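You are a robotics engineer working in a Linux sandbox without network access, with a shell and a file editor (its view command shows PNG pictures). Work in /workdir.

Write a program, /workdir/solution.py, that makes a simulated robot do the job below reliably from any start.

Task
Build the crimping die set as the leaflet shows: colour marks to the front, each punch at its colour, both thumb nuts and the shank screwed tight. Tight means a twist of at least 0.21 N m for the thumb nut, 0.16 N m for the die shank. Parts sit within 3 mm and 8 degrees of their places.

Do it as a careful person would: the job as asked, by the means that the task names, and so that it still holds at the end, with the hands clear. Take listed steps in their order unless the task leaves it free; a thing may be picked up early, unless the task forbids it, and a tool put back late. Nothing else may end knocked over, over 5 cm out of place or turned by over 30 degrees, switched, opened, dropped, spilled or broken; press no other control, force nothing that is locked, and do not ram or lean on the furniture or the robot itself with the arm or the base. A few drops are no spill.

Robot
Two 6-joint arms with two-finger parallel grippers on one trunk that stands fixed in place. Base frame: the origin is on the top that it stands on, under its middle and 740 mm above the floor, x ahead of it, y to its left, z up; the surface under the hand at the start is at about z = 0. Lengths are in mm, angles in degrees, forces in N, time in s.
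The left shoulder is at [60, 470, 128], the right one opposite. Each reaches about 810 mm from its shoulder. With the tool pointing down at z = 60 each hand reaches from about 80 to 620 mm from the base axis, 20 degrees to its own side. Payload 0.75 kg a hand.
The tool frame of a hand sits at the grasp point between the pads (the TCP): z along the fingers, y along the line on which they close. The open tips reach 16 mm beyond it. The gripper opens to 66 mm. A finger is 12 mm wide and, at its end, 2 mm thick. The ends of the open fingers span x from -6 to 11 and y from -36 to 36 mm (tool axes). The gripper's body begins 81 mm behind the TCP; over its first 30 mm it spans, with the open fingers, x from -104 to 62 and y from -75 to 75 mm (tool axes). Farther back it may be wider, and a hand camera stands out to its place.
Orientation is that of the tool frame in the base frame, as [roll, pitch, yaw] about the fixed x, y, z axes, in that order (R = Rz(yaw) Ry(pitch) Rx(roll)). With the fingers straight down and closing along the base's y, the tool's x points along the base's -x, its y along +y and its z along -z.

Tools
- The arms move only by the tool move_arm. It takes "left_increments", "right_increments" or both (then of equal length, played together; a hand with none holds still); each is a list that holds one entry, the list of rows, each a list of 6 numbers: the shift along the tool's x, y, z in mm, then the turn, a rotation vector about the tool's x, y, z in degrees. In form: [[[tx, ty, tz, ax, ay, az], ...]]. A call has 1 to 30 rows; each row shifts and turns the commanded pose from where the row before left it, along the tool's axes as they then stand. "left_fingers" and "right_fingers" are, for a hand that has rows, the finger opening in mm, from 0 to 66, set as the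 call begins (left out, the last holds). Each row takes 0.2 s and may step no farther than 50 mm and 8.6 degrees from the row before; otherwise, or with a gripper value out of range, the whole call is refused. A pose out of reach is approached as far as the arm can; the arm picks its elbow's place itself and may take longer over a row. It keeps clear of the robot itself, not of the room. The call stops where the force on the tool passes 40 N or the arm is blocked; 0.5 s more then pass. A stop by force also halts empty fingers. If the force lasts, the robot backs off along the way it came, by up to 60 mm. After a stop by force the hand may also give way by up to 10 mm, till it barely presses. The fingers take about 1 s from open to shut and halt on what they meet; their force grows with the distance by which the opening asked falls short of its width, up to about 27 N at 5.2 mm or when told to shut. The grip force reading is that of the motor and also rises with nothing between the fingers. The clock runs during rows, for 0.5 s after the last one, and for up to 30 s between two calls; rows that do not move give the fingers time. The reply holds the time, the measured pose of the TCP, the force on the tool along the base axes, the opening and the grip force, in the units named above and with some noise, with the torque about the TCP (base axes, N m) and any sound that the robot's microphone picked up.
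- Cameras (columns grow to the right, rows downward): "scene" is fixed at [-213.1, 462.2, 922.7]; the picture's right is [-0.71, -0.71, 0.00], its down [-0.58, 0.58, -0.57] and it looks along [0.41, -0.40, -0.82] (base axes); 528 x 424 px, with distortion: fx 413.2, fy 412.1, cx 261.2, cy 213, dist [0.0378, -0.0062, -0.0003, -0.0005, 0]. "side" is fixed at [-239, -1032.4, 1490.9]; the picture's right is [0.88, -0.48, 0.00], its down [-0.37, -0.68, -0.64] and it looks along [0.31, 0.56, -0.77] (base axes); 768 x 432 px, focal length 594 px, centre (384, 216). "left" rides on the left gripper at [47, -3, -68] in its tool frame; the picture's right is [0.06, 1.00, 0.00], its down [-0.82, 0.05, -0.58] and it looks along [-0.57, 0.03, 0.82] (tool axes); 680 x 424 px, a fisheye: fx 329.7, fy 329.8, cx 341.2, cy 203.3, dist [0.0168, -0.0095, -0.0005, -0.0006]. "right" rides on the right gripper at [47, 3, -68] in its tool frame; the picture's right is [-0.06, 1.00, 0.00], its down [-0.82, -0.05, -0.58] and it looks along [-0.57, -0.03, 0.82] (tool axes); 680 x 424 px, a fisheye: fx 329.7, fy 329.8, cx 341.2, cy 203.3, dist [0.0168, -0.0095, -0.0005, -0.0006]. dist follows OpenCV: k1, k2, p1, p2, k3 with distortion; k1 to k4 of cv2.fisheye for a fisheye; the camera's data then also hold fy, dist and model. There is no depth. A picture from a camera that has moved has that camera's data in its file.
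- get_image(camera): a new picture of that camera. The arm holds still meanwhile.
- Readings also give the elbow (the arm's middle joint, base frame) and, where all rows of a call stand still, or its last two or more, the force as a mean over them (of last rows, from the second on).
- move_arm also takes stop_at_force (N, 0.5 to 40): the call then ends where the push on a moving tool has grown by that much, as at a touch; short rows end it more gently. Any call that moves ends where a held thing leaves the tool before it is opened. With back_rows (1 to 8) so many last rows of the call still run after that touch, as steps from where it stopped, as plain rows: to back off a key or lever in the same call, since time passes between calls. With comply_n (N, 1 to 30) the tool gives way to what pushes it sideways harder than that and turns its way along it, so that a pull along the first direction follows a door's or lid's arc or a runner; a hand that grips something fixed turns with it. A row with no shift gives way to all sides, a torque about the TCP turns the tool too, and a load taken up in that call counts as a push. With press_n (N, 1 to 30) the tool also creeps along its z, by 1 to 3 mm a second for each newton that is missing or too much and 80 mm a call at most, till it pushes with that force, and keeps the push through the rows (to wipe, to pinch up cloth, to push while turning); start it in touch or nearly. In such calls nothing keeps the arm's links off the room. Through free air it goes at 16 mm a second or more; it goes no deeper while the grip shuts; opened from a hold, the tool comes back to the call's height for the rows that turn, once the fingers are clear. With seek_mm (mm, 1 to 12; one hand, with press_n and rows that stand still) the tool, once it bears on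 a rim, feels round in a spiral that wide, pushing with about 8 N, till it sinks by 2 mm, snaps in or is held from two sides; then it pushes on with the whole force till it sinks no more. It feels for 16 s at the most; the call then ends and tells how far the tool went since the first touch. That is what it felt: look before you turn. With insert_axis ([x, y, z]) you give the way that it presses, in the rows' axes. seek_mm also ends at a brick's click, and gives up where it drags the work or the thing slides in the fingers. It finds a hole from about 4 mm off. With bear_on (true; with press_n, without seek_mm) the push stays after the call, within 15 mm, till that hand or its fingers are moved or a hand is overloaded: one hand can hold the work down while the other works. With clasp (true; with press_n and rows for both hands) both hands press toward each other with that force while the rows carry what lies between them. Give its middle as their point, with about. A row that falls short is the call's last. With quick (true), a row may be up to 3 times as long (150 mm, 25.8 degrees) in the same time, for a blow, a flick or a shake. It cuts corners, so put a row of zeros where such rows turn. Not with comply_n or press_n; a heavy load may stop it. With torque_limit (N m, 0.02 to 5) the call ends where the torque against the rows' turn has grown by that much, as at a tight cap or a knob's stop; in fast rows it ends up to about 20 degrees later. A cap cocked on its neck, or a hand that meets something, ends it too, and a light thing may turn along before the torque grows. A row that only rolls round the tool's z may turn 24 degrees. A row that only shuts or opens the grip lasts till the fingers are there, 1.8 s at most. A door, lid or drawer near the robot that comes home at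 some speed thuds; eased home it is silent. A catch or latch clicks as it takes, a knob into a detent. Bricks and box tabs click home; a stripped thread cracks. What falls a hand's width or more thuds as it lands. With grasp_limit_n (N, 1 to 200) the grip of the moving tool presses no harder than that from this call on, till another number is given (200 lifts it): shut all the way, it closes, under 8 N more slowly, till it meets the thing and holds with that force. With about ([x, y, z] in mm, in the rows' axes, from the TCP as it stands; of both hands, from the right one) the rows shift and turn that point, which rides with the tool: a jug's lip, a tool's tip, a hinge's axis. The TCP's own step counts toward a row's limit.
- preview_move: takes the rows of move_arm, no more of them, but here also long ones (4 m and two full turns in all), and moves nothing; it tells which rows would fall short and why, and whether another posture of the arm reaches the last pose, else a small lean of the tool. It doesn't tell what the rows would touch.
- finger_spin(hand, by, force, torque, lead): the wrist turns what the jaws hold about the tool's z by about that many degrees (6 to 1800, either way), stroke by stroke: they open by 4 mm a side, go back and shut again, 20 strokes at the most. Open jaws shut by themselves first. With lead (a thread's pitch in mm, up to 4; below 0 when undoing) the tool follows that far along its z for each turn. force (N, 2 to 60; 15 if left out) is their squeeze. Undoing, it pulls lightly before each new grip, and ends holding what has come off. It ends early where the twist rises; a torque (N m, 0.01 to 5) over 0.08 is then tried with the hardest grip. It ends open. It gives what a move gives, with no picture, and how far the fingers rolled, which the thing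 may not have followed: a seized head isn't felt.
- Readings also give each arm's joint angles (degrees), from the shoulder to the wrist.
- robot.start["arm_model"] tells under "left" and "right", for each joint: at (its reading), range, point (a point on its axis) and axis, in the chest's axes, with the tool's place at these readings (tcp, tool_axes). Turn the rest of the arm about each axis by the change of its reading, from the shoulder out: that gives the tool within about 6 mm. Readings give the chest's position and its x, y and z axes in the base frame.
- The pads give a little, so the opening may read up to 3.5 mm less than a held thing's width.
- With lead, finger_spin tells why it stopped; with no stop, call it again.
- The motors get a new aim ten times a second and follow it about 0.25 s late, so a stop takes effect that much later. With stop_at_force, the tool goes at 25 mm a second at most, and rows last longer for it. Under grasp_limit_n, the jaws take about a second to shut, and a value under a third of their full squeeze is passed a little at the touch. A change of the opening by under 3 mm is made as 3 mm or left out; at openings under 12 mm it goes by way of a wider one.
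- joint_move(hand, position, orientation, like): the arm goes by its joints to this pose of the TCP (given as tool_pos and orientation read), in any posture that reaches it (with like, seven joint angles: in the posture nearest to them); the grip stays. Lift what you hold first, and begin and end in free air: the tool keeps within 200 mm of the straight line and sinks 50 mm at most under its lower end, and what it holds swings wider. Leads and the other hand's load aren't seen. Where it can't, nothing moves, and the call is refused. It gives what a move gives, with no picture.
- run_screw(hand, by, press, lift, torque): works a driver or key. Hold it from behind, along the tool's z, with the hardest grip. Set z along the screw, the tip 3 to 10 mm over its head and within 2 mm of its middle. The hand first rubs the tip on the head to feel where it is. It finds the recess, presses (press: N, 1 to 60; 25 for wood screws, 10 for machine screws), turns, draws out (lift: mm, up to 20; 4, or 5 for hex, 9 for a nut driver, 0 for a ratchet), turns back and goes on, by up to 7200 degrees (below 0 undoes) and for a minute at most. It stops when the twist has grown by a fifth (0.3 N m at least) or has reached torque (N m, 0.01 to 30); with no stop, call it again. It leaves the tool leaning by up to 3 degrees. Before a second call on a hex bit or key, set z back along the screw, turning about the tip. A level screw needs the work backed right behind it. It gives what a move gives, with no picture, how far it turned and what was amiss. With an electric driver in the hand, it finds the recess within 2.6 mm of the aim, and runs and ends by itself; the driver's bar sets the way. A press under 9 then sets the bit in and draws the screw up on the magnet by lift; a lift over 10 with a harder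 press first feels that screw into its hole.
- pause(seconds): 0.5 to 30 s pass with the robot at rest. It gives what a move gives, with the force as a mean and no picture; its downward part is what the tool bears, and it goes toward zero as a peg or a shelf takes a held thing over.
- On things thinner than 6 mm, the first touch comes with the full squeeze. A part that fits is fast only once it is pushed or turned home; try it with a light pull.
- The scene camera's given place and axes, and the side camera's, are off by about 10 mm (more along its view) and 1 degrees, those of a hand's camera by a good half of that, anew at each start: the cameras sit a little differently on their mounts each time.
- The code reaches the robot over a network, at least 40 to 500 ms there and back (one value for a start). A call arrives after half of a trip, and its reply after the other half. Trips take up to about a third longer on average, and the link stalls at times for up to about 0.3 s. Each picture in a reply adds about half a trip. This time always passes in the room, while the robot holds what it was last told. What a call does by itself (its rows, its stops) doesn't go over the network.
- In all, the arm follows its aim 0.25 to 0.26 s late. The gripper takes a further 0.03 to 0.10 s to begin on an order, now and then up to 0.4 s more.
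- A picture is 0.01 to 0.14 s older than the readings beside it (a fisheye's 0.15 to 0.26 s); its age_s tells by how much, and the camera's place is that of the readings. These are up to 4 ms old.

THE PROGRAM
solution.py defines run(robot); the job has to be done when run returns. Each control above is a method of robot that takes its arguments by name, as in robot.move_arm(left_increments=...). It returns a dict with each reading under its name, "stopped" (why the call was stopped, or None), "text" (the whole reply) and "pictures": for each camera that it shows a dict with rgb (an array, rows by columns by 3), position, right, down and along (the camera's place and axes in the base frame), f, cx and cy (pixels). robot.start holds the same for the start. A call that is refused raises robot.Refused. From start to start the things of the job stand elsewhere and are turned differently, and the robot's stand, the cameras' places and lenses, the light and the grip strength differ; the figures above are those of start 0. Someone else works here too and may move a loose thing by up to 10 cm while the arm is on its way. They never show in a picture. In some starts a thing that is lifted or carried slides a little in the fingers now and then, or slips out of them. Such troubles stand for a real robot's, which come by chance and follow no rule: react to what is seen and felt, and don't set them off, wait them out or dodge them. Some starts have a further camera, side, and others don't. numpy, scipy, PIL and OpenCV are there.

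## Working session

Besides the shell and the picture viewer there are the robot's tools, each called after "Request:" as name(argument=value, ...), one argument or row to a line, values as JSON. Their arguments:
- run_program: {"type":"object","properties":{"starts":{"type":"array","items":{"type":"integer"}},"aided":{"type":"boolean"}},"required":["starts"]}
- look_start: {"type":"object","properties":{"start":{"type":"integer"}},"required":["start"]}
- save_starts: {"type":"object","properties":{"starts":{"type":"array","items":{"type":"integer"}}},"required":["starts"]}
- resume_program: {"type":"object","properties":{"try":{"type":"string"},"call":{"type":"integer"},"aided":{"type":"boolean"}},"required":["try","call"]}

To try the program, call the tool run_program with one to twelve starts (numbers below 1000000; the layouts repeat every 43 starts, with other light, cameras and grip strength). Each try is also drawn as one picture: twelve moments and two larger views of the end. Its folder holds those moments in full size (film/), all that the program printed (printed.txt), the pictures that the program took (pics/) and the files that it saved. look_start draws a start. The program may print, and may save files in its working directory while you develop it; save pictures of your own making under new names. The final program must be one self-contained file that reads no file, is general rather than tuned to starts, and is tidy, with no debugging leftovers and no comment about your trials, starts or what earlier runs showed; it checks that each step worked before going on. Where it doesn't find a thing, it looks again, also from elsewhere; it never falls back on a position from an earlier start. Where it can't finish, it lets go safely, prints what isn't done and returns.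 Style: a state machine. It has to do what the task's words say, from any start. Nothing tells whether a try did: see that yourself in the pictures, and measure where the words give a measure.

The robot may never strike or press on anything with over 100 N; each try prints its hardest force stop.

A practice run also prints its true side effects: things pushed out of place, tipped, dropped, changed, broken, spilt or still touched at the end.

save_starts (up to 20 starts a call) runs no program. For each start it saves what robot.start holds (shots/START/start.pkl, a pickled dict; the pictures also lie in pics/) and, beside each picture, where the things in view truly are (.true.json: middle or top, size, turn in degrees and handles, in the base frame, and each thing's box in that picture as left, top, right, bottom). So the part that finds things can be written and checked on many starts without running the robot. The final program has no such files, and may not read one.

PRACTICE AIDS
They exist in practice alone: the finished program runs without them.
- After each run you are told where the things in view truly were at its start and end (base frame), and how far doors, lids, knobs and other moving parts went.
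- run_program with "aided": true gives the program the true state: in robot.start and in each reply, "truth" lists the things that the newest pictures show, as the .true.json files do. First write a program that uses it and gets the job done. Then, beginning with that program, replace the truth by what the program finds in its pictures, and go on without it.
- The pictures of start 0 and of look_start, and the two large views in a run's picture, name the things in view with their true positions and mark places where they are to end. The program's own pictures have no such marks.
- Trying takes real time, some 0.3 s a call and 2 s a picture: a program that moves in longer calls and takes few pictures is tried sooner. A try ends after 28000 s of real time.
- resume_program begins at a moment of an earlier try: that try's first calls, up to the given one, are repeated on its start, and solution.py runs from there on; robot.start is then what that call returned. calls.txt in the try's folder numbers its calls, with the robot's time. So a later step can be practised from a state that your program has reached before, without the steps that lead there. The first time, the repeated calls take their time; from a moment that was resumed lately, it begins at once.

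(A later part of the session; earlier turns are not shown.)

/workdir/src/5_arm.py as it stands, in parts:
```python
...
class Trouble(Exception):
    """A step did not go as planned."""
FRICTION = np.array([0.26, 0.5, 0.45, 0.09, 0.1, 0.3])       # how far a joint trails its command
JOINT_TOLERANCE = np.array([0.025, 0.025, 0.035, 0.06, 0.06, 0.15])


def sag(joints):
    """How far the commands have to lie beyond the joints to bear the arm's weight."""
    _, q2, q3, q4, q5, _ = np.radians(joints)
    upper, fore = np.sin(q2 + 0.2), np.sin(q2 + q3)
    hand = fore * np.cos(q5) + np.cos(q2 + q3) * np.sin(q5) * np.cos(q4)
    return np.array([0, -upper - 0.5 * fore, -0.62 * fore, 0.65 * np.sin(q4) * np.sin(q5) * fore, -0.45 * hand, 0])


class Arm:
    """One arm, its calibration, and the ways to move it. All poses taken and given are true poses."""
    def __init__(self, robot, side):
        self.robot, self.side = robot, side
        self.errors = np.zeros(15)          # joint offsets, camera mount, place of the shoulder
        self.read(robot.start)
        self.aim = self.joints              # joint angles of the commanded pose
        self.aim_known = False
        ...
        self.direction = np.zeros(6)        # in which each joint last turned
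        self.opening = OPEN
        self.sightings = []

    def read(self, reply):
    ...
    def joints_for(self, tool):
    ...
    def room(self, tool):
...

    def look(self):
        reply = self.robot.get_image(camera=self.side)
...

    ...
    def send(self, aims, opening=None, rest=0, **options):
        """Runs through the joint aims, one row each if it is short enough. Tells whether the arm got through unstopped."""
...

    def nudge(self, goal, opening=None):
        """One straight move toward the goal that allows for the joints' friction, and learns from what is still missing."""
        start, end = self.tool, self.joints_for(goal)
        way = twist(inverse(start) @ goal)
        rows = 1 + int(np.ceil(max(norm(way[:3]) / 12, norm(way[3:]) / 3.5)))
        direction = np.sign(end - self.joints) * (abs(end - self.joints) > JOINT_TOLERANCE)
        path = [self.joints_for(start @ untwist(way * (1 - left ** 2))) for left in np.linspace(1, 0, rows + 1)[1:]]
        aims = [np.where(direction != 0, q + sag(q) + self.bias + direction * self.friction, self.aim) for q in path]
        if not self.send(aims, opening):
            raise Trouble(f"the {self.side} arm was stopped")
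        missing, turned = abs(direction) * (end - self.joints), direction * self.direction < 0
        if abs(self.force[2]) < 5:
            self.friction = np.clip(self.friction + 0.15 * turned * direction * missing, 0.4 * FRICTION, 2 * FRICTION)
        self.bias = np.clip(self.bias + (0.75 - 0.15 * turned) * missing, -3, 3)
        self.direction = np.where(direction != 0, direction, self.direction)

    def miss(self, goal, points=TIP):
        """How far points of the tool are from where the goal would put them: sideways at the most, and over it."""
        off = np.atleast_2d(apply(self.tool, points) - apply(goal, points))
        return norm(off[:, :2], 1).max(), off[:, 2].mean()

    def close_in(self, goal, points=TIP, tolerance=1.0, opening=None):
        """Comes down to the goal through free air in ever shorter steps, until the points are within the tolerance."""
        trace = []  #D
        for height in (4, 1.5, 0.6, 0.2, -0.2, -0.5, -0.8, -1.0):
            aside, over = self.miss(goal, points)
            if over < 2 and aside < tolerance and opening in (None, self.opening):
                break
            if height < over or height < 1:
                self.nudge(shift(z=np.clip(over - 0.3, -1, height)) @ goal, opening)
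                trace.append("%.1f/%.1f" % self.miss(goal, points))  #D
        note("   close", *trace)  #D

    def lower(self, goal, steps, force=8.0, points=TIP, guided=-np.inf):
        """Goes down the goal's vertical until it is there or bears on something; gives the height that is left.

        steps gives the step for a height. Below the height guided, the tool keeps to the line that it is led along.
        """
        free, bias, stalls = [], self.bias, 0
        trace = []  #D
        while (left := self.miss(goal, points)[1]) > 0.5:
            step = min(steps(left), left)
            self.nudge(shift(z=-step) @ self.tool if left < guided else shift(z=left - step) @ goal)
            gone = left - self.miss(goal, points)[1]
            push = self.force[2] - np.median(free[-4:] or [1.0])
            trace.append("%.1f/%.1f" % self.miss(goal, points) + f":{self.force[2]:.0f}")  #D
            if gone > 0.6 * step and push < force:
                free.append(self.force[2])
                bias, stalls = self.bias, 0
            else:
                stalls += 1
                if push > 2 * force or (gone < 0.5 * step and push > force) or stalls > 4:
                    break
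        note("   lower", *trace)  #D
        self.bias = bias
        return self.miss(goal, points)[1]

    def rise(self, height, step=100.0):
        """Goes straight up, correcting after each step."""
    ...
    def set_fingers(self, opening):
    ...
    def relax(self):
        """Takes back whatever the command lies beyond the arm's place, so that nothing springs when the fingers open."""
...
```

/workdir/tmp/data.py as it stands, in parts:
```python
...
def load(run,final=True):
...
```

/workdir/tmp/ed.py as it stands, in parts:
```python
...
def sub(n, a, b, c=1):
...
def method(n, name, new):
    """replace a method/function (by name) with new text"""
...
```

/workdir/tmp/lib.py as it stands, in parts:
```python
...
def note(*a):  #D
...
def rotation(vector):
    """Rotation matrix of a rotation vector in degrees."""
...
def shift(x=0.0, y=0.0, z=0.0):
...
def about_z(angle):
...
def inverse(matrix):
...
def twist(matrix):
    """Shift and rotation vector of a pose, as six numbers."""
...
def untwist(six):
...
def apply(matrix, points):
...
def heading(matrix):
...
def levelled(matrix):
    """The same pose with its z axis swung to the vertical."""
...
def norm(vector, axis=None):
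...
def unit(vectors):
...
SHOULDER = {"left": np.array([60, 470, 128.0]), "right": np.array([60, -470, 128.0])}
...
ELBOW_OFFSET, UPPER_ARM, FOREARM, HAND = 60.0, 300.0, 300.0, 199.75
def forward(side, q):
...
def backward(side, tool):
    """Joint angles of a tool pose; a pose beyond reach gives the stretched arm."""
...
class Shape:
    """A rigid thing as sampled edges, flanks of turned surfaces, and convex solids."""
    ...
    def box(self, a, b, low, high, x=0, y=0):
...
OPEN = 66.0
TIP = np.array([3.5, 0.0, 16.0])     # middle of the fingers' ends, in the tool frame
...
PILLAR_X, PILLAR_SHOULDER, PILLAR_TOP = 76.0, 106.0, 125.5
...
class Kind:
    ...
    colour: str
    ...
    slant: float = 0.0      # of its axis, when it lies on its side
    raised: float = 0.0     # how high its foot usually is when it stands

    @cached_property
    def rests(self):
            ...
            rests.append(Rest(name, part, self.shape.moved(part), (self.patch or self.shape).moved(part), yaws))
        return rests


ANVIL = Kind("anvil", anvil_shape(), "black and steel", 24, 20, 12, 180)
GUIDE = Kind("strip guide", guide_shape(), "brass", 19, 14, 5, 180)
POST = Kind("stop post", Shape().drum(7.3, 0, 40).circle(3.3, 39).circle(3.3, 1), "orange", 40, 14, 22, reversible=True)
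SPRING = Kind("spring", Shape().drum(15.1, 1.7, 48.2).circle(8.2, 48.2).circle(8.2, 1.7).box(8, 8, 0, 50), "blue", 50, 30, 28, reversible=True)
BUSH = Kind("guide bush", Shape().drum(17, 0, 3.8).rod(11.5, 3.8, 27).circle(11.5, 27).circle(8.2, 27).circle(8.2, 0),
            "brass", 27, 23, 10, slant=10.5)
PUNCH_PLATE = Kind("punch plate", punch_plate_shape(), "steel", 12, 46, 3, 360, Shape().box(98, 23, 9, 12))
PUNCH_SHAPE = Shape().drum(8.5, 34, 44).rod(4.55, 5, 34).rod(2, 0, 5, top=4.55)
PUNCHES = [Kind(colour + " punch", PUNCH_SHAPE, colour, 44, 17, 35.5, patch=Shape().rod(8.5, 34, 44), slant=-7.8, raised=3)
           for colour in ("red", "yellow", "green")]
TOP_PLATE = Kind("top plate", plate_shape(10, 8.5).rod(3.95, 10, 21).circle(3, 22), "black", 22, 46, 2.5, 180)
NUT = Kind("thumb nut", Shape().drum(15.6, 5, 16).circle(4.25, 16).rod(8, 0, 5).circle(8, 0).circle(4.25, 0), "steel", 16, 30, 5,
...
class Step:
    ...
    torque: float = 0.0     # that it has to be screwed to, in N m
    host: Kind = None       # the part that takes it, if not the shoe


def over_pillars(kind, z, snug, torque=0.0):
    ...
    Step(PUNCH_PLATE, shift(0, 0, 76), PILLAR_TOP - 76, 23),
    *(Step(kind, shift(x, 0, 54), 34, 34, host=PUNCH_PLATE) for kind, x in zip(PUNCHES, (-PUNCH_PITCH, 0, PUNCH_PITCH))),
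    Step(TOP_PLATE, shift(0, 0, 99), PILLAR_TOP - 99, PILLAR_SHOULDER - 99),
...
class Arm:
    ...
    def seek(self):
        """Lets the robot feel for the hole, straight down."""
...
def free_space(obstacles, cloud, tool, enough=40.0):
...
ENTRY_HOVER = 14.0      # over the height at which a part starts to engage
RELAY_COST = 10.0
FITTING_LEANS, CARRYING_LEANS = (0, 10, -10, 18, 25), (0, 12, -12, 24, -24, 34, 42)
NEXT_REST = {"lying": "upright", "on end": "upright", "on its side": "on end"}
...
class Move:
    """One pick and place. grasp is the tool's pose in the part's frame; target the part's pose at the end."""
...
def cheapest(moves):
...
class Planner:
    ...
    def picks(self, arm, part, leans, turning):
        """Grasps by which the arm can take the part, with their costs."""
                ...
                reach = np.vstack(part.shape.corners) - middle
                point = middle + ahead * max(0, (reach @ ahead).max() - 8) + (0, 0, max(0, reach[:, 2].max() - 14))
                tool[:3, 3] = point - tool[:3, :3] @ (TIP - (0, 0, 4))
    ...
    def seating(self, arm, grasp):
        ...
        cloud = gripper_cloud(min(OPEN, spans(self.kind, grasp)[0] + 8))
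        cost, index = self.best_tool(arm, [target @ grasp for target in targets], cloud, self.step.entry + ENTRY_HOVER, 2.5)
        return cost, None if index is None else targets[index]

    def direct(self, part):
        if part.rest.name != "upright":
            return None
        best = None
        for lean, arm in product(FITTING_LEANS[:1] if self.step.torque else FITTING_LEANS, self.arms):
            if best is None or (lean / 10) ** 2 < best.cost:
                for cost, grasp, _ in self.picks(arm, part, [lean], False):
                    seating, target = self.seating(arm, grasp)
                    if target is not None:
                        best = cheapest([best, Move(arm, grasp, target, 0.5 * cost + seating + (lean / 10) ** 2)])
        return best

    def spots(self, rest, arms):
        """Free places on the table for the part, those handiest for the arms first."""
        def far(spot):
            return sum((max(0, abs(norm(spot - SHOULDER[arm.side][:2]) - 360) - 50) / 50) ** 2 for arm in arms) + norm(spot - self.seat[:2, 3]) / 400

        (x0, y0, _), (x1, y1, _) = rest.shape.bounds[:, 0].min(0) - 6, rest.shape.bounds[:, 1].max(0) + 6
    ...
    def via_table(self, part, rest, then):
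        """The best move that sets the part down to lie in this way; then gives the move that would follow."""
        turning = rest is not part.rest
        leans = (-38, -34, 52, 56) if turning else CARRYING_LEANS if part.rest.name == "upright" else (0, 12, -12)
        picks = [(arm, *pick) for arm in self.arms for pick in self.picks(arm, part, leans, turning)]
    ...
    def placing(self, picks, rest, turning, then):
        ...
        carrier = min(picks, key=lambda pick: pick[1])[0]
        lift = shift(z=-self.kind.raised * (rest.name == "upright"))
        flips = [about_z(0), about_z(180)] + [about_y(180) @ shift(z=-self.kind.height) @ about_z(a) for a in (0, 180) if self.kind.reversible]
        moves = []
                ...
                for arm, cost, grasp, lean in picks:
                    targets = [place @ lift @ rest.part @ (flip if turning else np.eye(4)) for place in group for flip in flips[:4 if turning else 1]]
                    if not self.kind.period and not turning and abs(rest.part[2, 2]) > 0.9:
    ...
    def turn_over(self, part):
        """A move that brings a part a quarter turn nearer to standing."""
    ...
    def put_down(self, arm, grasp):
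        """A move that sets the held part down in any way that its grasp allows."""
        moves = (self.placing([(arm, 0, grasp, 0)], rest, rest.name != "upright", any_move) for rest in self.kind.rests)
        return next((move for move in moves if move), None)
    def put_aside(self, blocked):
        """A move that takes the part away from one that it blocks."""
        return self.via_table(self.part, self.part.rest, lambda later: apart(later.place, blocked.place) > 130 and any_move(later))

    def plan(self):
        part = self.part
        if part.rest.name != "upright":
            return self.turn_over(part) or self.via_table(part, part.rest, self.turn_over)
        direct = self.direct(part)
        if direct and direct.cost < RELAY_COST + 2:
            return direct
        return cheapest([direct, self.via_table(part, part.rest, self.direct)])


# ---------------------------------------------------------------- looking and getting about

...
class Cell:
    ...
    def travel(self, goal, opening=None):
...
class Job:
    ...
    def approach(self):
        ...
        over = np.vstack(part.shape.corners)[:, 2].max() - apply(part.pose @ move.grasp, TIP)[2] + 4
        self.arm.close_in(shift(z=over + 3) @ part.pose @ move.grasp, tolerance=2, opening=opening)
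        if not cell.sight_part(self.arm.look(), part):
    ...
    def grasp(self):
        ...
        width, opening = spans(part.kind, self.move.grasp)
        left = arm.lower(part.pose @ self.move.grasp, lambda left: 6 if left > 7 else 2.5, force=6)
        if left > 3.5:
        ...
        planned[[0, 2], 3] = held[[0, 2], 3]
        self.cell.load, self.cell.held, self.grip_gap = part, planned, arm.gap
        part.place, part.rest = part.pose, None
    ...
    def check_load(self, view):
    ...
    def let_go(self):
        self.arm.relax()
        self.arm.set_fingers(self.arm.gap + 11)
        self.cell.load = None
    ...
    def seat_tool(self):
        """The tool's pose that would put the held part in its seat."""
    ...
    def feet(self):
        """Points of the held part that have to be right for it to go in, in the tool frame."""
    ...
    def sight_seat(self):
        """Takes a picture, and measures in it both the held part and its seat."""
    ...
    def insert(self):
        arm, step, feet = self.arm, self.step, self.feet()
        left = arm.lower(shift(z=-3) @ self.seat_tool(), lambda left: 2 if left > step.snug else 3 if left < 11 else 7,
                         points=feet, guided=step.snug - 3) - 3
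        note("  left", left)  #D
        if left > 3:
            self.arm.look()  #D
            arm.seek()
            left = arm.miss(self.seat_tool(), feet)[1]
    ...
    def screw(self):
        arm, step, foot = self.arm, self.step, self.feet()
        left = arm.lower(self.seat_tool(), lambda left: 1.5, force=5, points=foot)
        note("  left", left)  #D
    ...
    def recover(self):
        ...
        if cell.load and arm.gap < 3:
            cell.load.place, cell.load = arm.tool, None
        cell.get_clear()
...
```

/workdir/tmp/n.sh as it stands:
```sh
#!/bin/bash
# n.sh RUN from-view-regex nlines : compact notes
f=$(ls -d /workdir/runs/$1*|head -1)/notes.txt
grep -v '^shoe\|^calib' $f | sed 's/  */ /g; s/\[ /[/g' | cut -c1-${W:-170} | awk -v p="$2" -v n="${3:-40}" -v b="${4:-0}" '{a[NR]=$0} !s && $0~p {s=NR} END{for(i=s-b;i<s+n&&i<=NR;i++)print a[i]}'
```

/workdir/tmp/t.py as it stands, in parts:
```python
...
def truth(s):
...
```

```bash
cd /workdir && cat > tmp/e.py <<'E'
import sys; sys.path.insert(0,'tmp')
from ed import *
sub(5,'''def sag(joints):
    """How far the commands have to lie beyond the joints to bear the arm's weight."""
    _, q2, q3, q4, q5, _ = np.radians(joints)
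    upper, fore = np.sin(q2 + 0.2), np.sin(q2 + q3)
    hand = fore * np.cos(q5) + np.cos(q2 + q3) * np.sin(q5) * np.cos(q4)
    return np.array([0, -upper - 0.5 * fore, -0.62 * fore, 0.65 * np.sin(q4) * np.sin(q5) * fore, -0.45 * hand, 0])


''','')
sub(5,'''JOINT_TOLERANCE = np.array([0.025, 0.025, 0.035, 0.06, 0.06, 0.15])
''','''JOINT_TOLERANCE = np.array([0.02, 0.025, 0.035, 0.06, 0.06, 0.15])
SOFTNESS = 0.45e-3          # of the shoulder and the elbow, in degrees per N mm
FINE_STEP = 2.3             # the shortest step that the arm follows well
''')
sub(5,'''        self.opening = OPEN
''','''        self.opening = OPEN
        self.weight = 0.0                   # of what the hand holds, in N
''')
sub(5,'''    def look(self):''','''    def sag(self, joints):
        """How far the commands have to lie beyond the joints to bear the weight of the arm and its load."""
        _, q2, q3, q4, q5, _ = np.radians(joints)
        upper, fore = np.sin(q2 + 0.2), np.sin(q2 + q3)
        hand = fore * np.cos(q5) + np.cos(q2 + q3) * np.sin(q5) * np.cos(q4)
        levers = np.array([0, UPPER_ARM * upper, 0, 0, 0, 0]) + np.array([0, 1, 1, 0, 0, 0]) * (FOREARM * fore + HAND * hand)
        own = np.array([0, -upper - 0.5 * fore, -0.62 * fore, 0.65 * np.sin(q4) * np.sin(q5) * fore, -0.45 * hand, 0])
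        return own - SOFTNESS * self.weight * levers

    def look(self):''')
s=open('src/5_arm.py').read().replace(' + sag(',' + self.sag(');open('src/5_arm.py','w').write(s)
method(5,'nudge','''
    def nudge(self, goal, opening=None):
        """One straight move toward the goal that allows for the joints' friction, and learns from what is still missing."""
        start, end = self.tool, self.joints_for(goal)
        way = twist(inverse(start) @ goal)
        rows = 1 + int(np.ceil(max(norm(way[:3]) / 12, norm(way[3:]) / 3.5)))
        direction = np.sign(end - self.joints) * (abs(end - self.joints) > JOINT_TOLERANCE)
        path = [self.joints_for(start @ untwist(way * (1 - left ** 2))) for left in np.linspace(1, 0, rows + 1)[1:]]
        aims = [np.where(direction != 0, q + self.sag(q) + self.bias + direction * self.friction, self.aim) for q in path]
        if not self.send(aims, opening):
            raise Trouble(f"the {self.side} arm was stopped")
        self.learn(end, direction)

    def learn(self, end, direction):
        missing, turned = abs(direction) * (end - self.joints), direction * self.direction < 0
        if abs(self.force[2] + self.weight) < 5:
            self.friction = np.clip(self.friction + 0.15 * turned * direction * missing, 0.4 * FRICTION, 2 * FRICTION)
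        self.bias = np.clip(self.bias + (0.75 - 0.15 * turned) * missing, -3, 3)
        self.direction = np.where(direction != 0, direction, self.direction)

    def glide(self, aside, down):
        """A short step down that leaves the commanded orientation alone; the arm follows it more truly than any other.

        Of the shift aside, it makes as much as it can without a shoulder or an elbow turning back.
        """
        straight, wanted = (self.joints_for(shift(*part, -down) @ self.tool) - self.joints for part in ((0, 0), aside))
        share = min([1.0] + [0.85 * a / (a - b) for a, b in zip(straight[1:3], wanted[1:3]) if a * b < 0.15 * a * a])
        outward = rotation((0, 0, self.joints[0]))[:2, 0]
        way = np.sign(wanted[0]) * (abs(wanted[0]) > JOINT_TOLERANCE[0])
        end, start = self.joints + wanted, forward(self.side, self.aim)
        swing = end[0] + self.bias[0] + way * self.friction[0] - self.aim[0] if way else 0.0
        wrist = start[:3, 3] - HAND * start[:3, 2] - SHOULDER[self.side]
        step = np.r_[max(share, 0.5) * (aside @ outward) * outward, -down] + rotation((0, 0, swing)) @ wrist - wrist
        parts = [1 - FINE_STEP / down, 1] if down > 2 * FINE_STEP else [1]
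        if not self.send([backward(self.side, shift(*part * step) @ start) for part in parts]):
            raise Trouble(f"the {self.side} arm was stopped")
        self.learn(end, np.array([way, 0, 0, 0, 0, 0]))
        self.direction[1:3] = np.sign(straight[1:3])
        self.bias[1:3] = (self.aim - self.joints - self.sag(self.joints) - self.direction * self.friction)[1:3]

    def step_to(self, goal, points, opening=None):
        """Brings the points of the tool to where the goal puts them: by gliding, if that is enough."""
        off = np.atleast_2d(apply(goal, points) - apply(self.tool, points))
        x, y, z = middle = off.mean(0)
        onward = np.sign(self.joints_for(shift(z=-1) @ self.tool) - self.joints)[1:3] @ self.direction[1:3] == 2
        turned = norm(twist(inverse(self.tool) @ goal)[3:]) > 1.2 or norm((off - middle)[:, :2], 1).max() > 0.45
        if onward and not turned and z < -1 and np.hypot(x, y) < 3 and opening in (None, self.opening):
            self.glide(middle[:2], max(-z, FINE_STEP))
            self.how = "g"  #D
        else:
            self.nudge(goal, opening)
            self.how = "n"  #D
''')
method(5,'close_in','''
    def close_in(self, goal, points=TIP, tolerance=1.0, opening=None):
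        """Comes down to the goal through free air in short steps; starts over if the points end outside the tolerance."""
        trace = []  #D
        for attempt in range(3):
            if attempt:
                self.nudge(shift(z=5.5 * FINE_STEP) @ goal)
            for height in FINE_STEP * np.array([4, 3, 2, 1, 0]):
                if height < self.miss(goal, points)[1] - 1.3 and (height in (0, 2 * FINE_STEP) or tolerance < 1.2):
                    self.step_to(shift(z=height) @ goal, points, opening)
                    trace.append(self.how + "%.1f/%.1f" % self.miss(goal, points))  #D
            if self.miss(goal, points)[0] < tolerance * (1 + attempt / 2):
                break
        note("   close", *trace)  #D
''')
method(5,'lower','''
    def lower(self, goal, steps, force=8.0, points=TIP, guided=-np.inf):
        """Goes down the goal's vertical until it is there or bears on something; gives the height that is left.

        steps gives the step for a height. Below the height guided, the tool keeps to the line that it is led along.
        """
        free, bias, stalls = [], self.bias.copy(), 0
        trace = []  #D
        while (left := self.miss(goal, points)[1]) > 1:
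            step = min(steps(left), left)
            self.step_to(shift(z=-step) @ self.tool if left < guided else shift(z=left - step) @ goal, points)
            gone = left - self.miss(goal, points)[1]
            push = self.force[2] - np.median(free[-4:] or [1 - self.weight])
            trace.append(self.how + "%.1f/%.1f" % self.miss(goal, points) + f":{self.force[2]:.0f}")  #D
            if gone > 0.6 * step and push < force:
                free.append(self.force[2])
                bias, stalls = self.bias.copy(), 0
            else:
                stalls += 1
                if push > 2 * force or (gone < 0.5 * step and push > force) or stalls > 6:
                    break
        note("   lower", *trace)  #D
        self.bias = bias
        return self.miss(goal, points)[1]
''')
sub(4,"    raised: float = 0.0     # how high its foot usually is when it stands\n","    raised: float = 0.0     # how high its foot usually is when it stands\n    weight: float = 0.5     # in N\n")
sub(4,'12, 46, 3, 360, Shape().box(98, 23, 9, 12))','12, 46, 1.5, 360, Shape().box(98, 23, 9, 12), weight=4.2)')
sub(4,'"black", 22, 46, 2.5, 180)','"black", 22, 46, 1.5, 180, weight=3.6)')
sub(4,'24, 20, 12, 180)','24, 20, 12, 180, weight=1.5)')
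sub(9,"self.cell.load, self.cell.held, self.grip_gap = part, planned, arm.gap","self.cell.load, self.cell.held, arm.weight = part, planned, part.kind.weight")
sub(9,'''        self.arm.relax()
        self.arm.set_fingers(self.arm.gap + 11)''','''        self.arm.weight = 0.0
        self.arm.relax()
        self.arm.set_fingers(self.arm.gap + 11)''')
sub(9,"cell.load.place, cell.load = arm.tool, None","cell.load.place, cell.load, arm.weight = arm.tool, None, 0.0")
sub(9,"self.arm.close_in(shift(z=over + 3) @ part.pose @ move.grasp, tolerance=2, opening=opening)","self.arm.close_in(shift(z=over + 7) @ part.pose @ move.grasp, tolerance=2, opening=opening)")
sub(9,"lambda left: 6 if left > 7 else 2.5, force=6)","lambda left: 6 if left > 8 else 3, force=6)")
method(9,'align','''
    def peek_at_seat(self, over):
        """A plate hides the shoe from the hand's camera: the seat is measured from either side of it."""
        cell, shoes = self.cell, []
        obstacles, cloud = self.bench.obstacles(), cell.cloud()
        for side in (1, -1):
            tools = (shift(z=z) @ over @ inverse(levelled(cell.held) @ inverse(cell.held)) for z in (0,))
            back, across = unit(over[:3, 0] * (1, 1, 0)), side * over[:3, 1] * (1, 1, 0)
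            tools = [shift(*a * back + b * across) @ over for a, b in ((55, 65), (25, 65), (55, 45), (0, 60), (90, 45))]
            tool = next((tool for tool in tools if self.arm.room(tool) > 1 and free_space(obstacles, cloud, tool) > 10), None)
            if tool is not None:
                cell.travel(tool)
                self.sight_seat()
                shoes.append(self.shoe)
        if not shoes:
            raise Trouble("there is no room to look past the plate")
        self.shoe = shoes[0] @ untwist(twist(inverse(shoes[0]) @ shoes[-1]) / 2)

    def align(self):
        """Brings the held part over its seat, looking from ever nearer."""
        cell, arm, step = self.cell, self.arm, self.step
        self.shoe = self.bench.shoe
        self.seat = step.seat @ about_z(heading(inverse(self.shoe @ step.seat) @ self.move.target))
        heights = np.linspace(max(PILLAR_TOP + 8 - step.seat[2, 3], step.entry + 32), step.entry + ENTRY_HOVER, 6)
        height = next((z for z in heights if arm.room(shift(z=z) @ self.seat_tool()) > 1), heights[-1])
        hidden = step.kind in (PUNCH_PLATE, TOP_PLATE)
        sight = (lambda: self.check_load(arm.look())) if hidden else self.sight_seat
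        if hidden:
            self.peek_at_seat(shift(z=min(height, step.entry + 22)) @ self.seat_tool())
        cell.travel(shift(z=height) @ self.seat_tool())
        sight()
        arm.close_in(shift(z=max(step.entry + 5, step.snug + 11)) @ self.seat_tool(), self.feet(), tolerance=1.5)
        if step.snug + 13 < step.entry:
            arm.lower(shift(z=step.snug + 11) @ self.seat_tool(), lambda left: 7, points=self.feet())
        sight()
        arm.close_in(shift(z=step.snug + 2) @ self.seat_tool(), self.feet(), tolerance=0.5)
        return self.screw if step.torque else self.insert
'''.replace("            tools = (shift(z=z) @ over @ inverse(levelled(cell.held) @ inverse(cell.held)) for z in (0,))\n",""))
sub(9,"lambda left: 2 if left > step.snug else 3 if left < 11 else 7,","lambda left: FINE_STEP if left > step.snug else 3 if left < 11 else 7,")
sub(9,"lambda left: 1.5, force=5","lambda left: FINE_STEP, force=4")
E
python tmp/e.py && python build.py after=2 r=018_start9/455
```

```text
(no output)
```

Request:
resume_program(
  try="018_start9",
  call=455,
)

```text
start 9: the program ran to its end; ended at 728 s after 106 calls; force stops 0; side effects: none; picture: runs/024_start9/film.png
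truly, at the start (base frame, mm): die shoe middle [307.0, 43.0, 63.0], turned -96.0 degrees; anvil middle [262.0, 226.0, 12.0], turned -8.0 degrees; strip guide middle [429.0, 9.0, 10.0], turned -105.0 degrees; stop post middle [331.0, 270.0, 20.0], turned 6.0 degrees; die spring middle [142.0, 215.0, 25.0], turned 68.0 degrees; guide bush middle [543.0, 449.0, 14.0], turned 60.0 degrees; strip guide middle [184.0, -80.0, 10.0], turned -41.0 degrees; stop post middle [176.0, 359.0, 20.0], turned 138.0 degrees; die spring middle [455.0, 314.0, 25.0], turned 158.0 degrees; guide bush middle [285.0, 308.0, 14.0], turned -175.0 degrees; punch plate middle [441.0, 158.0, 6.0], turned 82.0 degrees; wire punch middle [191.0, -319.0, 26.0], turned -82.0 degrees; sleeve punch middle [179.0, -236.0, 26.0], turned -82.0 degrees; trim punch middle [185.0, -277.0, 26.0], turned -82.0 degrees; top plate middle [482.0, -168.0, 11.0], turned 106.0 degrees; thumb nut middle [268.0, -195.0, 8.0], turned -121.0 degrees
truly, at the end (base frame, mm): die shoe middle [307.0, 43.0, 63.0], turned -96.0 degrees; anvil middle [307.0, 43.0, 34.0], turned -96.0 degrees; strip guide middle [269.0, 47.0, 32.0], turned -96.0 degrees; stop post middle [302.0, -5.0, 42.0], turned -50.0 degrees; die spring middle [314.0, 119.0, 47.0], turned 40.0 degrees; guide bush middle [300.0, -33.0, 86.0], turned -7.0 degrees; strip guide middle [345.0, 39.0, 32.0], turned -96.0 degrees; stop post middle [312.0, 90.0, 42.0], turned -95.0 degrees; die spring middle [300.0, -33.0, 47.0], turned 115.0 degrees; guide bush middle [315.0, 119.0, 86.0], turned 175.0 degrees; punch plate middle [307.0, 44.0, 83.0], turned -96.0 degrees; wire punch middle [144.0, 18.0, 7.0], turned -5.0 degrees; sleeve punch middle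 [179.0, -236.0, 26.0], turned -82.0 degrees; trim punch middle [185.0, -277.0, 26.0], turned -82.0 degrees; top plate middle [482.0, -168.0, 11.0], turned 106.0 degrees; thumb nut middle [268.0, -195.0, 8.0], turned -121.0 degrees
approach: the red punch is not where it was
choose: no way to move the red punch
choose: no way to move the red punch
Not done: red punch, yellow punch, green punch, top plate, thumb nut, thumb nut, shank
```

```bash
cd /workdir && W=220 tmp/n.sh 024 '==' 62
```

```text
== approach t=586 calls=455
 part 0 punch plate upright 0.84 0.89 156 [-0.4 0.4 0.6 -0.1 0.3 -0.2]
 close n0.8/4.9 g0.2/-0.4
 part 1 punch plate upright 0.85 0.79 156 [-0. 0.1 -0.8 -0.2 0. -0.1]
 close g0.1/4.9 g0.2/2.7 g0.2/0.5
== grasp t=596 calls=463
 lower g0.1/7.0:1 g0.2/4.1:2 g0.5/1.7:2 g0.9/-1.2:1
 gap [3.8 7.4 3.7 1.6 0.8 3.6] 45.80 46.18 33.60 [-0.7 0.7 2.2 -0. -0.1 0.3]
== lift t=602 calls=468
 load 2 0.71 156 [0.1 0.1 -0.5 0.9 0.1 -0.3]
== align t=604 calls=471
 load 3 0.75 156 [0. -0. -0. 0. -0. 0.]
 shoe 3 0.80 334 [-0. 0.5 0.9 -0. -0.1 0. ]
 load 4 0.74 156 [-0. 0. 0. -0.1 -0. 0. ]
 shoe 4 0.73 291 [-0.1 -1.2 0.9 -0.1 -0.1 0.3]
 load 5 0.74 156 [0. -0. 0. -0. 0. -0.]
 close n2.0/10.7 n1.1/1.1
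 lower g1.1/13.5:-1 n1.2/8.2:0 g2.1/0.5:-0
 load 6 0.76 156 [0. -0. -0. -0.2 0. 0. ]
 close n0.4/7.3 g0.4/5.3 g1.1/1.0 n1.0/11.0 n0.6/6.7 g0.7/4.5 g0.6/0.7
== insert t=628 calls=492
 lower g0.5/27.6:-0 g0.4/24.9:-1 g0.5/23.4:-0 g0.5/20.9:-1 g1.0/13.9:-0 g1.1/6.4:-1 g1.2/4.4:2 g1.2/4.4:8
 left 1.44
== release t=634 calls=500
== verify t=641 calls=505
 shoe 7 0.72 233 [-0.4 -0.2 -0.1 -0.1 0.3 -0.2]
 seated 7 punch plate 0.80 141 [-1.6 -0.5 1.9 -1.3 -0.3 0.3]
== choose t=641 calls=506
plan red punch upright [189.3 -318.1] right 10.02 upright [150. 0. 0.] [80.2 30.1 81.1 -2.6 67.4 -7.1]
== approach t=641 calls=506
 part 8 red punch upright 0.95 0.94 35 [0. 2.7 0.7 0.4 -0. 0.1]
 close n0.3/4.2 g0.5/0.1
 part 9 red punch upright 0.94 0.91 35 [0.2 -0.1 -0.8 0. -0. -0. ]
 close g0.4/5.1 g0.4/1.8 g0.4/-1.1
== grasp t=654 calls=515
 lower g0.5/6.0:2 g0.3/2.7:2 g0.5/0.1:3
 gap [2.8 7.9 1.8 0.7 0.4 3.5] 15.40 16.86 32.70 [-0.1 -0.3 0.6 0.4 0.4 0.1]
== lift t=658 calls=519
 load 10 0.74 31 [0.3 0.1 -1.1 0.2 0.2 -0. ]
== set_down t=664 calls=526
 load 11 0.70 30 [-0.2 0.1 0.5 0.2 0.6 -0. ]
 lower n1.0/54.7:0 g0.8/48.9:1 g0.3/41.2:1 g0.1/34.4:2 g0.7/27.7:1 g0.6/20.7:2 g1.0/13.6:1 g0.4/11.0:1 g0.4/7.8:1 g0.3/6.1:2 g0.4/3.3:1 g0.2/2.1:8
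== choose t=685 calls=545
plan red punch upright [150. 0.] left 0.02 None [305.4 70.8 54. ] [-57.7 25.2 77.7 -1.7 76.4 -6.6]
== approach t=685 calls=545
 part 12 red punch upright 0.00 0.09 34 [-6.7 10.7 0.1 0. 0. -0. ]
TROUBLE the red punch is not where it was
== recover t=693 calls=548
== choose t=700 calls=555
== search t=700 calls=555
found red punch upside down 0.43 [131.5 35.9 0. ] -0.00
== choose t=712 calls=560
TROUBLE no way to move the red punch
== recover t=712 calls=560
== choose t=728 calls=561
TROUBLE no way to move the red punch
```

```bash
cd /workdir && cat tmp/t8.py; cat tmp/data.py | head -30; ls shots | tr '\n' ' '
```

```text
import sys; sys.path.insert(0,'tmp')
from data import *
for s in eval(sys.argv[1]):
    Tr=truth(s);t=[t for t in Tr if t['name']=='die shoe'][0];b=Bench();b.shoe=on_table(*t['centre'][:2],t['yaw']);b.bare=np.ones(MAP_POINTS.shape[:2]);arms=[FArm(h,np.zeros(15)) for h in('right','left')]
    xs=max(t['centre'][0] for t in Tr if abs(t['centre'][1])<250);b.leaflet=leaflet_shape().moved(shift(max(490,xs+60)))
    for t in Tr:
        if t['name'] in KIND:
            p=next(p for p in b.parts if p.kind is KIND[t['name']] and p.rest is None);p.rest=p.kind.rests[0];p.place=on_table(*t['centre'][:2],t['yaw'])
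    p=b.parts[-3];p.rest=NUT.rests[0];p.place=on_table(360,-380);p=b.parts[-2];p.rest=SHANK.rests[1];p.place=on_table(300+s*5,-470,s*77)
    out=[];t0=time.time()
    for st in STEPS:
        p=next((p for p in b.loose if p.kind is st.kind),None);o=''
        if p is None:out.append('?');continue
        for k in range(4):
            t1=time.time();m=Planner(arms,b,p,st,[]).plan()
            if m is None:o+='FAIL';break
            lean=np.degrees(np.arcsin((p.pose@m.grasp)[2,0]));o+=f"{m.arm.side[0]}{-lean:.0f}"+(f"[{time.time()-t1:.0f}s]" if time.time()-t1>4 else '')
            if m.rest is None:o+=f"({m.cost:.0f})";break
            o+='>';p.rest=m.rest;P=m.target@inverse(m.rest.part);p.place=on_table(*P[:2,3],heading(P))
        p.rest=None;p.place=st.seat;p.seated=True;out.append(st.kind.name.split()[-1][:3]+':'+o.replace('-0','0'))
    print(s,f'{time.time()-t0:.0f}s',' '.join(out),flush=True)
import sys,glob; sys.path.insert(0,'tmp')
from lib import *
import lib
from t import truth
KIND={'anvil':ANVIL,'strip guide':GUIDE,'stop post':POST,'die spring':SPRING,'guide bush':BUSH,'punch plate':PUNCH_PLATE,'wire punch':PUNCHES[0],'sleeve punch':PUNCHES[1],'trim punch':PUNCHES[2],'top plate':TOP_PLATE,'thumb nut':NUT}
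class FArm(Arm):
    def __init__(s,side,err): s.side=side;s.errors=err;s.sightings=[];s.table=None
def load(run,final=True):
    d=glob.glob(f'runs/{run}')[0];V,M=pickle.load(open(d+'/log.pkl','rb'));shoe,err=pickle.load(open(d+'/cal.pkl','rb'))[:2];arms={k:FArm(k,e) for k,e in err.items()};views=[]
    for i,v in enumerate(V):
        a=arms[v['side']] if final else FArm(v['side'],v['errors']);a.joints=v['joints'];a.gap=v['gap'];w=View(a,np.load(f'{d}/v{i:03d}.npy'));w.n=i;w.tag=v['tag'];views.append(w)
    Tr=truth(int(d.split('start')[1])%43);t=[t for t in Tr if t['name']=='die shoe'][0];W=on_table(*t['centre'][:2],t['yaw'])
    if W[:3,0]@shoe[:3,0]<0:shoe=shoe@about_z(180)
    D=shoe@inverse(W);things=[(KIND[t['name']],D@shift(z=round(t['foot_top_z'][0]))@on_table(*t['centre'][:2],t['yaw'])) for t in Tr if t['name'] in KIND]
    return views,shoe,things,arms
RUNS=['011_start0']+[f'012_start{s}' for s in(2,9,14,17,21)]
if __name__=='__main__':
    D={}
    for run in RUNS:
        views,shoe,things,_=load(run)
        for v in views[:16]:
            if run.endswith('14') and v.arm.side=='left':continue
            op=cv2.erode(v.open_pixels,np.ones((5,5)))>0;allm=np.zeros((424,680),np.uint8)
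            for k,P in things+[(None,shoe)]:
                sh=SHOE_BLOCK if k is None else Shape().rod(8.5,34,44) if 'punch' in k.name and k is not PUNCH_PLATE else k.shape
                if not in_picture(v.pixels(P[:3,3]),-60) and k is not None:continue
                m=v.silhouette(sh,P,np.zeros(2),np.array([680,424]));allm|=m;m=(cv2.erode(m,np.ones((7,7),np.uint8))>0)&op
                x=v.tint[m]
                if len(x)>10:D.setdefault('shoe' if k is None else k.name,[]).append(x[np.random.randint(len(x),size=40)])
            m=(cv2.dilate(allm,np.ones((9,9),np.uint8))==0)&(v.over_bench()>0)&op;x=v.tint[m];D.setdefault('rest',[]).append(x[np.random.randint(len(x),size=300)])
0 1 10 11 12 13 14 15 16 17 18 19 2 20 21 22 23 24 25 3 4 5 6 7 8 9 
```

```bash
cd /workdir && cat > tmp/t9.py <<'E'
import sys; sys.path.insert(0,'tmp')
from data import *
for s in range(26):
    Tr=truth(s);t=[t for t in Tr if t['name']=='die shoe'][0];S=np.array(t['centre'][:2])
    P=[t for t in Tr if t['name'].endswith(' punch')]
    print(s,S.astype(int),int(t['yaw']),[int(norm(S-SHOULDER[h][:2])) for h in('right','left')],[(np.array(p['centre']).astype(int).tolist(),[int(norm(np.array(p['centre'][:2])-SHOULDER[h][:2])) for h in('right','left')]) for p in P[::2]],[round(p['centre'][2]) for p in P])
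E
python tmp/t9.py | tr -d ' ' | sed 's/\]/] /g'
```

```text
0[256-182] 32[348,680] [([288,-354,26] ,[255,854] ),([268,-435,26] ,[210,928] )] [26,26,26] 
1[216-115] 38[387,605] [([213,-277,26] ,[246,762] ),([206,-361,26] ,[182,843] )] [26,26,26] 
2[220-52] -2[447,545] [([144,-248,26] ,[237,722] ),([135,-331,26] ,[157,804] )] [26,26,26] 
3[249-51] -117[459,554] [([169,-225,26] ,[268,703] ),([180,-308,26] ,[201,787] )] [26,26,26] 
4[199-54] -165[438,542] [([132,-232,26] ,[248,705] ),([88,-303,26] ,[169,773] )] [26,26,26] 
5[172-34] 100[450,516] [([104,-221,26] ,[252,692] ),([83,-302,26] ,[169,772] )] [26,26,26] 
6[273-161] -102[375,665] [([249,-336,26] ,[231,827] ),([284,-413,26] ,[231,910] )] [26,26,26] 
7[251-97] -93[419,598] [([190,-281,26] ,[229,762] ),([155,-357,26] ,[147,832] )] [26,26,26] 
8[226-19] 110[480,516] [([241,-213,26] ,[314,706] ),([282,-286,26] ,[288,787] )] [26,26,26] 
9[30743] -96[569,493] [([179,-236,26] ,[262,715] ),([191,-319,26] ,[199,799] )] [26,26,26] 
10[224-112] 8[393,604] [([233,-302,26] ,[241,791] ),([200,-379,26] ,[166,860] )] [26,26,26] 
11[312-67] 87[475,593] [([272,-301,26] ,[271,799] ),([283,-384,26] ,[239,882] )] [26,26,26] 
12[216-154] -75[352,643] [([181,-368,26] ,[158,846] ),([198,-451,26] ,[139,931] )] [26,26,26] 
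13[238-50] -90[456,549] [([135,-158,26] ,[320,632] ),([127,-242,26] ,[237,715] )] [26,26,26] 
14[292-154] -170[392,665] [([359,-326,22] ,[331,850] ),([178,-339,26] ,[176,817] )] [22,26,26] 
15[185152] 131[634,341] [([211,-168,26] ,[337,655] ),([188,-249,26] ,[255,730] )] [26,26,26] 
16[206-79] -163[417,568] [([162,-203,26] ,[285,680] ),([141,-284,26] ,[202,758] )] [26,26,26] 
17[261-7] -71[504,517] [([223,-210,26] ,[306,699] ),([262,-285,26] ,[273,781] )] [26,26,26] 
18[163-47] 60[435,527] [([92,-231,26] ,[241,701] ),([51,-304,26] ,[166,774] )] [26,26,26] 
19[181-90] -157[398,572] [([192,-235,26] ,[269,717] ),([183,-318,26] ,[195,797] )] [26,26,26] 
20[184-148] 123[345,630] [([188,-358,26] ,[170,837] ),([228,-432,26] ,[172,917] )] [26,26,26] 
21[307-45] -99[491,571] [([110,-211,26] ,[263,682] ),([158,-280,26] ,[213,756] )] [26,26,26] 
22[280-40] -91[483,555] [([166,-192,26] ,[297,670] ),([146,-274,26] ,[214,748] )] [26,26,26] 
23[255-45] -87[467,550] [([133,-206,26] ,[273,679] ),([174,-279,26] ,[222,757] )] [26,26,26] 
24[240-155] -16[362,650] [([293,-354,26] ,[260,856] ),([285,-437,26] ,[227,934] )] [26,26,26] 
25[158-134] -91[350,611] [([288,-266,26] ,[305,770] ),([258,-344,26] ,[234,837] )] [26,26,26] 
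```

```bash
cd /workdir && cat > tmp/e.py <<'E'
import sys; sys.path.insert(0,'tmp')
from ed import *
sub(4,"    host: Kind = None       # the part that takes it, if not the shoe\n","    host: Kind = None       # the part that takes it, if not the shoe\n    drop: float = 0.0       # height from which it may be let slide home\n")
sub(4,"34, 34, host=PUNCH_PLATE)","34, 30, host=PUNCH_PLATE, drop=3)")
sub(7,"FITTING_LEANS, CARRYING_LEANS = (0, 10, -10, 18, 25), (0, 12, -12, 24, -24, 34, 42)","FITTING_LEANS, CARRYING_LEANS, TURNING_LEANS = (0, 10, -10, 18, 25), (0, 12, -12, 24, -24, 34, 42), (-38, -34, 52, 56)")
sub(7,"leans = (-38, -34, 52, 56) if turning","leans = TURNING_LEANS if turning")
sub(7,"(reach @ ahead).max() - 8)","(reach @ ahead).max() - (4 if kind in PUNCHES else 8))")
sub(7,"[target @ grasp for target in targets], cloud, self.step.entry + ENTRY_HOVER, 2.5)","[shift(z=self.step.drop) @ target @ grasp for target in targets], cloud, self.step.entry + ENTRY_HOVER, 2.5)")
method(7,'direct','''
    def direct(self, part):
        """The best move that takes the part straight to its seat. Only a punch may be turned upright on the way."""
        punch, turning = self.kind in PUNCHES, part.rest.name != "upright"
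        if turning and not (punch and part.rest.name == "lying"):
            return None
        leans = TURNING_LEANS if turning else (0,) if self.step.torque else FITTING_LEANS + (33, 42) * punch
        best = None
        for lean, arm in product(leans, self.arms):
            leaning = 0 if turning else (lean / 10) ** 2
            if best is None or leaning < best.cost:
                for cost, grasp, _ in self.picks(arm, part, [lean], turning):
                    seating, target = self.seating(arm, grasp)
                    if target is not None:
                        best = cheapest([best, Move(arm, grasp, target, 0.5 * cost + seating + leaning)])
        return best
''')
method(7,'plan','''
    def plan(self):
        part, direct = self.part, self.direct(self.part)
        if self.kind in PUNCHES:
            return direct or self.via_table(part, self.kind.table_rests[0], self.direct)
        if part.rest.name != "upright":
            return self.turn_over(part) or self.via_table(part, part.rest, self.turn_over)
        if direct and direct.cost < RELAY_COST + 2:
            return direct
        return cheapest([direct, self.via_table(part, part.rest, self.direct)])
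''')
sub(7,"any_move) for rest in self.kind.rests)","any_move) for rest in self.kind.table_rests)")
sub(7,"return self.via_table(self.part, self.part.rest, lambda later","rest = self.part.rest if self.part.rest in self.kind.table_rests else self.kind.table_rests[0]\n        return self.via_table(self.part, rest, lambda later")
sub(4,'''        return rests
''','''        return rests

    @property
    def table_rests(self):
        """The ways in which it can be set down: a punch, that is raised in its rack, topples off its tip."""
        return self.rests[bool(self.raised):]
''')
sub(7,"        lift = shift(z=-self.kind.raised * (rest.name == \"upright\"))\n","")
sub(7,"place @ lift @ rest.part","place @ rest.part")
sub(9,"        if left > 3:\n            self.arm.look()  #D\n            arm.seek()","        if left > 3 + step.drop:\n            self.arm.look()  #D\n            arm.seek()")
sub(9,"        if left > 3:\n","        if left > 3 + step.drop:\n")
E
python tmp/e.py && python build.py after=2 r=024_start9/506; tail -3 runs/024_start9/calls.txt; head -2 runs/024_start9/calls.txt
```

```text
559 711.9 s move_arm
560 711.9 s get_image
561 727.6 s move_arm
1 0.8 s joint_move
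2 3.4 s move_arm
```

Request:
resume_program(
  try="024_start9",
  call=506,
)

```text
start 9: the program ran to its end; ended at 1508 s after 521 calls; force stops 0; side effects: die shank is still touched; picture: runs/025_start9/film.png
truly, at the start (base frame, mm): die shoe middle [307.0, 43.0, 63.0], turned -96.0 degrees; anvil middle [262.0, 226.0, 12.0], turned -8.0 degrees; strip guide middle [429.0, 9.0, 10.0], turned -105.0 degrees; stop post middle [331.0, 270.0, 20.0], turned 6.0 degrees; die spring middle [142.0, 215.0, 25.0], turned 68.0 degrees; guide bush middle [543.0, 449.0, 14.0], turned 60.0 degrees; strip guide middle [184.0, -80.0, 10.0], turned -41.0 degrees; stop post middle [176.0, 359.0, 20.0], turned 138.0 degrees; die spring middle [455.0, 314.0, 25.0], turned 158.0 degrees; guide bush middle [285.0, 308.0, 14.0], turned -175.0 degrees; punch plate middle [441.0, 158.0, 6.0], turned 82.0 degrees; wire punch middle [191.0, -319.0, 26.0], turned -82.0 degrees; sleeve punch middle [179.0, -236.0, 26.0], turned -82.0 degrees; trim punch middle [185.0, -277.0, 26.0], turned -82.0 degrees; top plate middle [482.0, -168.0, 11.0], turned 106.0 degrees; thumb nut middle [268.0, -195.0, 8.0], turned -121.0 degrees
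truly, at the end (base frame, mm): die shoe middle [307.0, 43.0, 63.0], turned -96.0 degrees; anvil middle [307.0, 43.0, 34.0], turned -96.0 degrees; strip guide middle [269.0, 47.0, 32.0], turned -96.0 degrees; stop post middle [302.0, -5.0, 42.0], turned -50.0 degrees; die spring middle [314.0, 120.0, 47.0], turned 40.0 degrees; guide bush middle [299.0, -33.0, 86.0], turned -7.0 degrees; strip guide middle [345.0, 39.0, 32.0], turned -96.0 degrees; stop post middle [312.0, 91.0, 42.0], turned -95.0 degrees; die spring middle [300.0, -33.0, 47.0], turned 115.0 degrees; guide bush middle [314.0, 119.0, 86.0], turned 175.0 degrees; punch plate middle [305.0, 42.0, 83.0], turned -96.0 degrees; wire punch middle [308.0, 66.0, 77.0], turned -28.0 degrees; sleeve punch middle [305.0, 42.0, 77.0], turned -73.0 degrees; trim punch middle [303.0, 18.0, 77.0], turned -58.0 degrees; top plate middle [307.0, 43.0, 110.0], turned 84.0 degrees; thumb nut middle [314.0, 119.0, 123.0], turned 13.0 degrees
set_down: the shank met something over the table
align: the left arm was stopped
align: move_arm was refused: row 1 steps farther than a row can; nothing moved
Not done: shank
```

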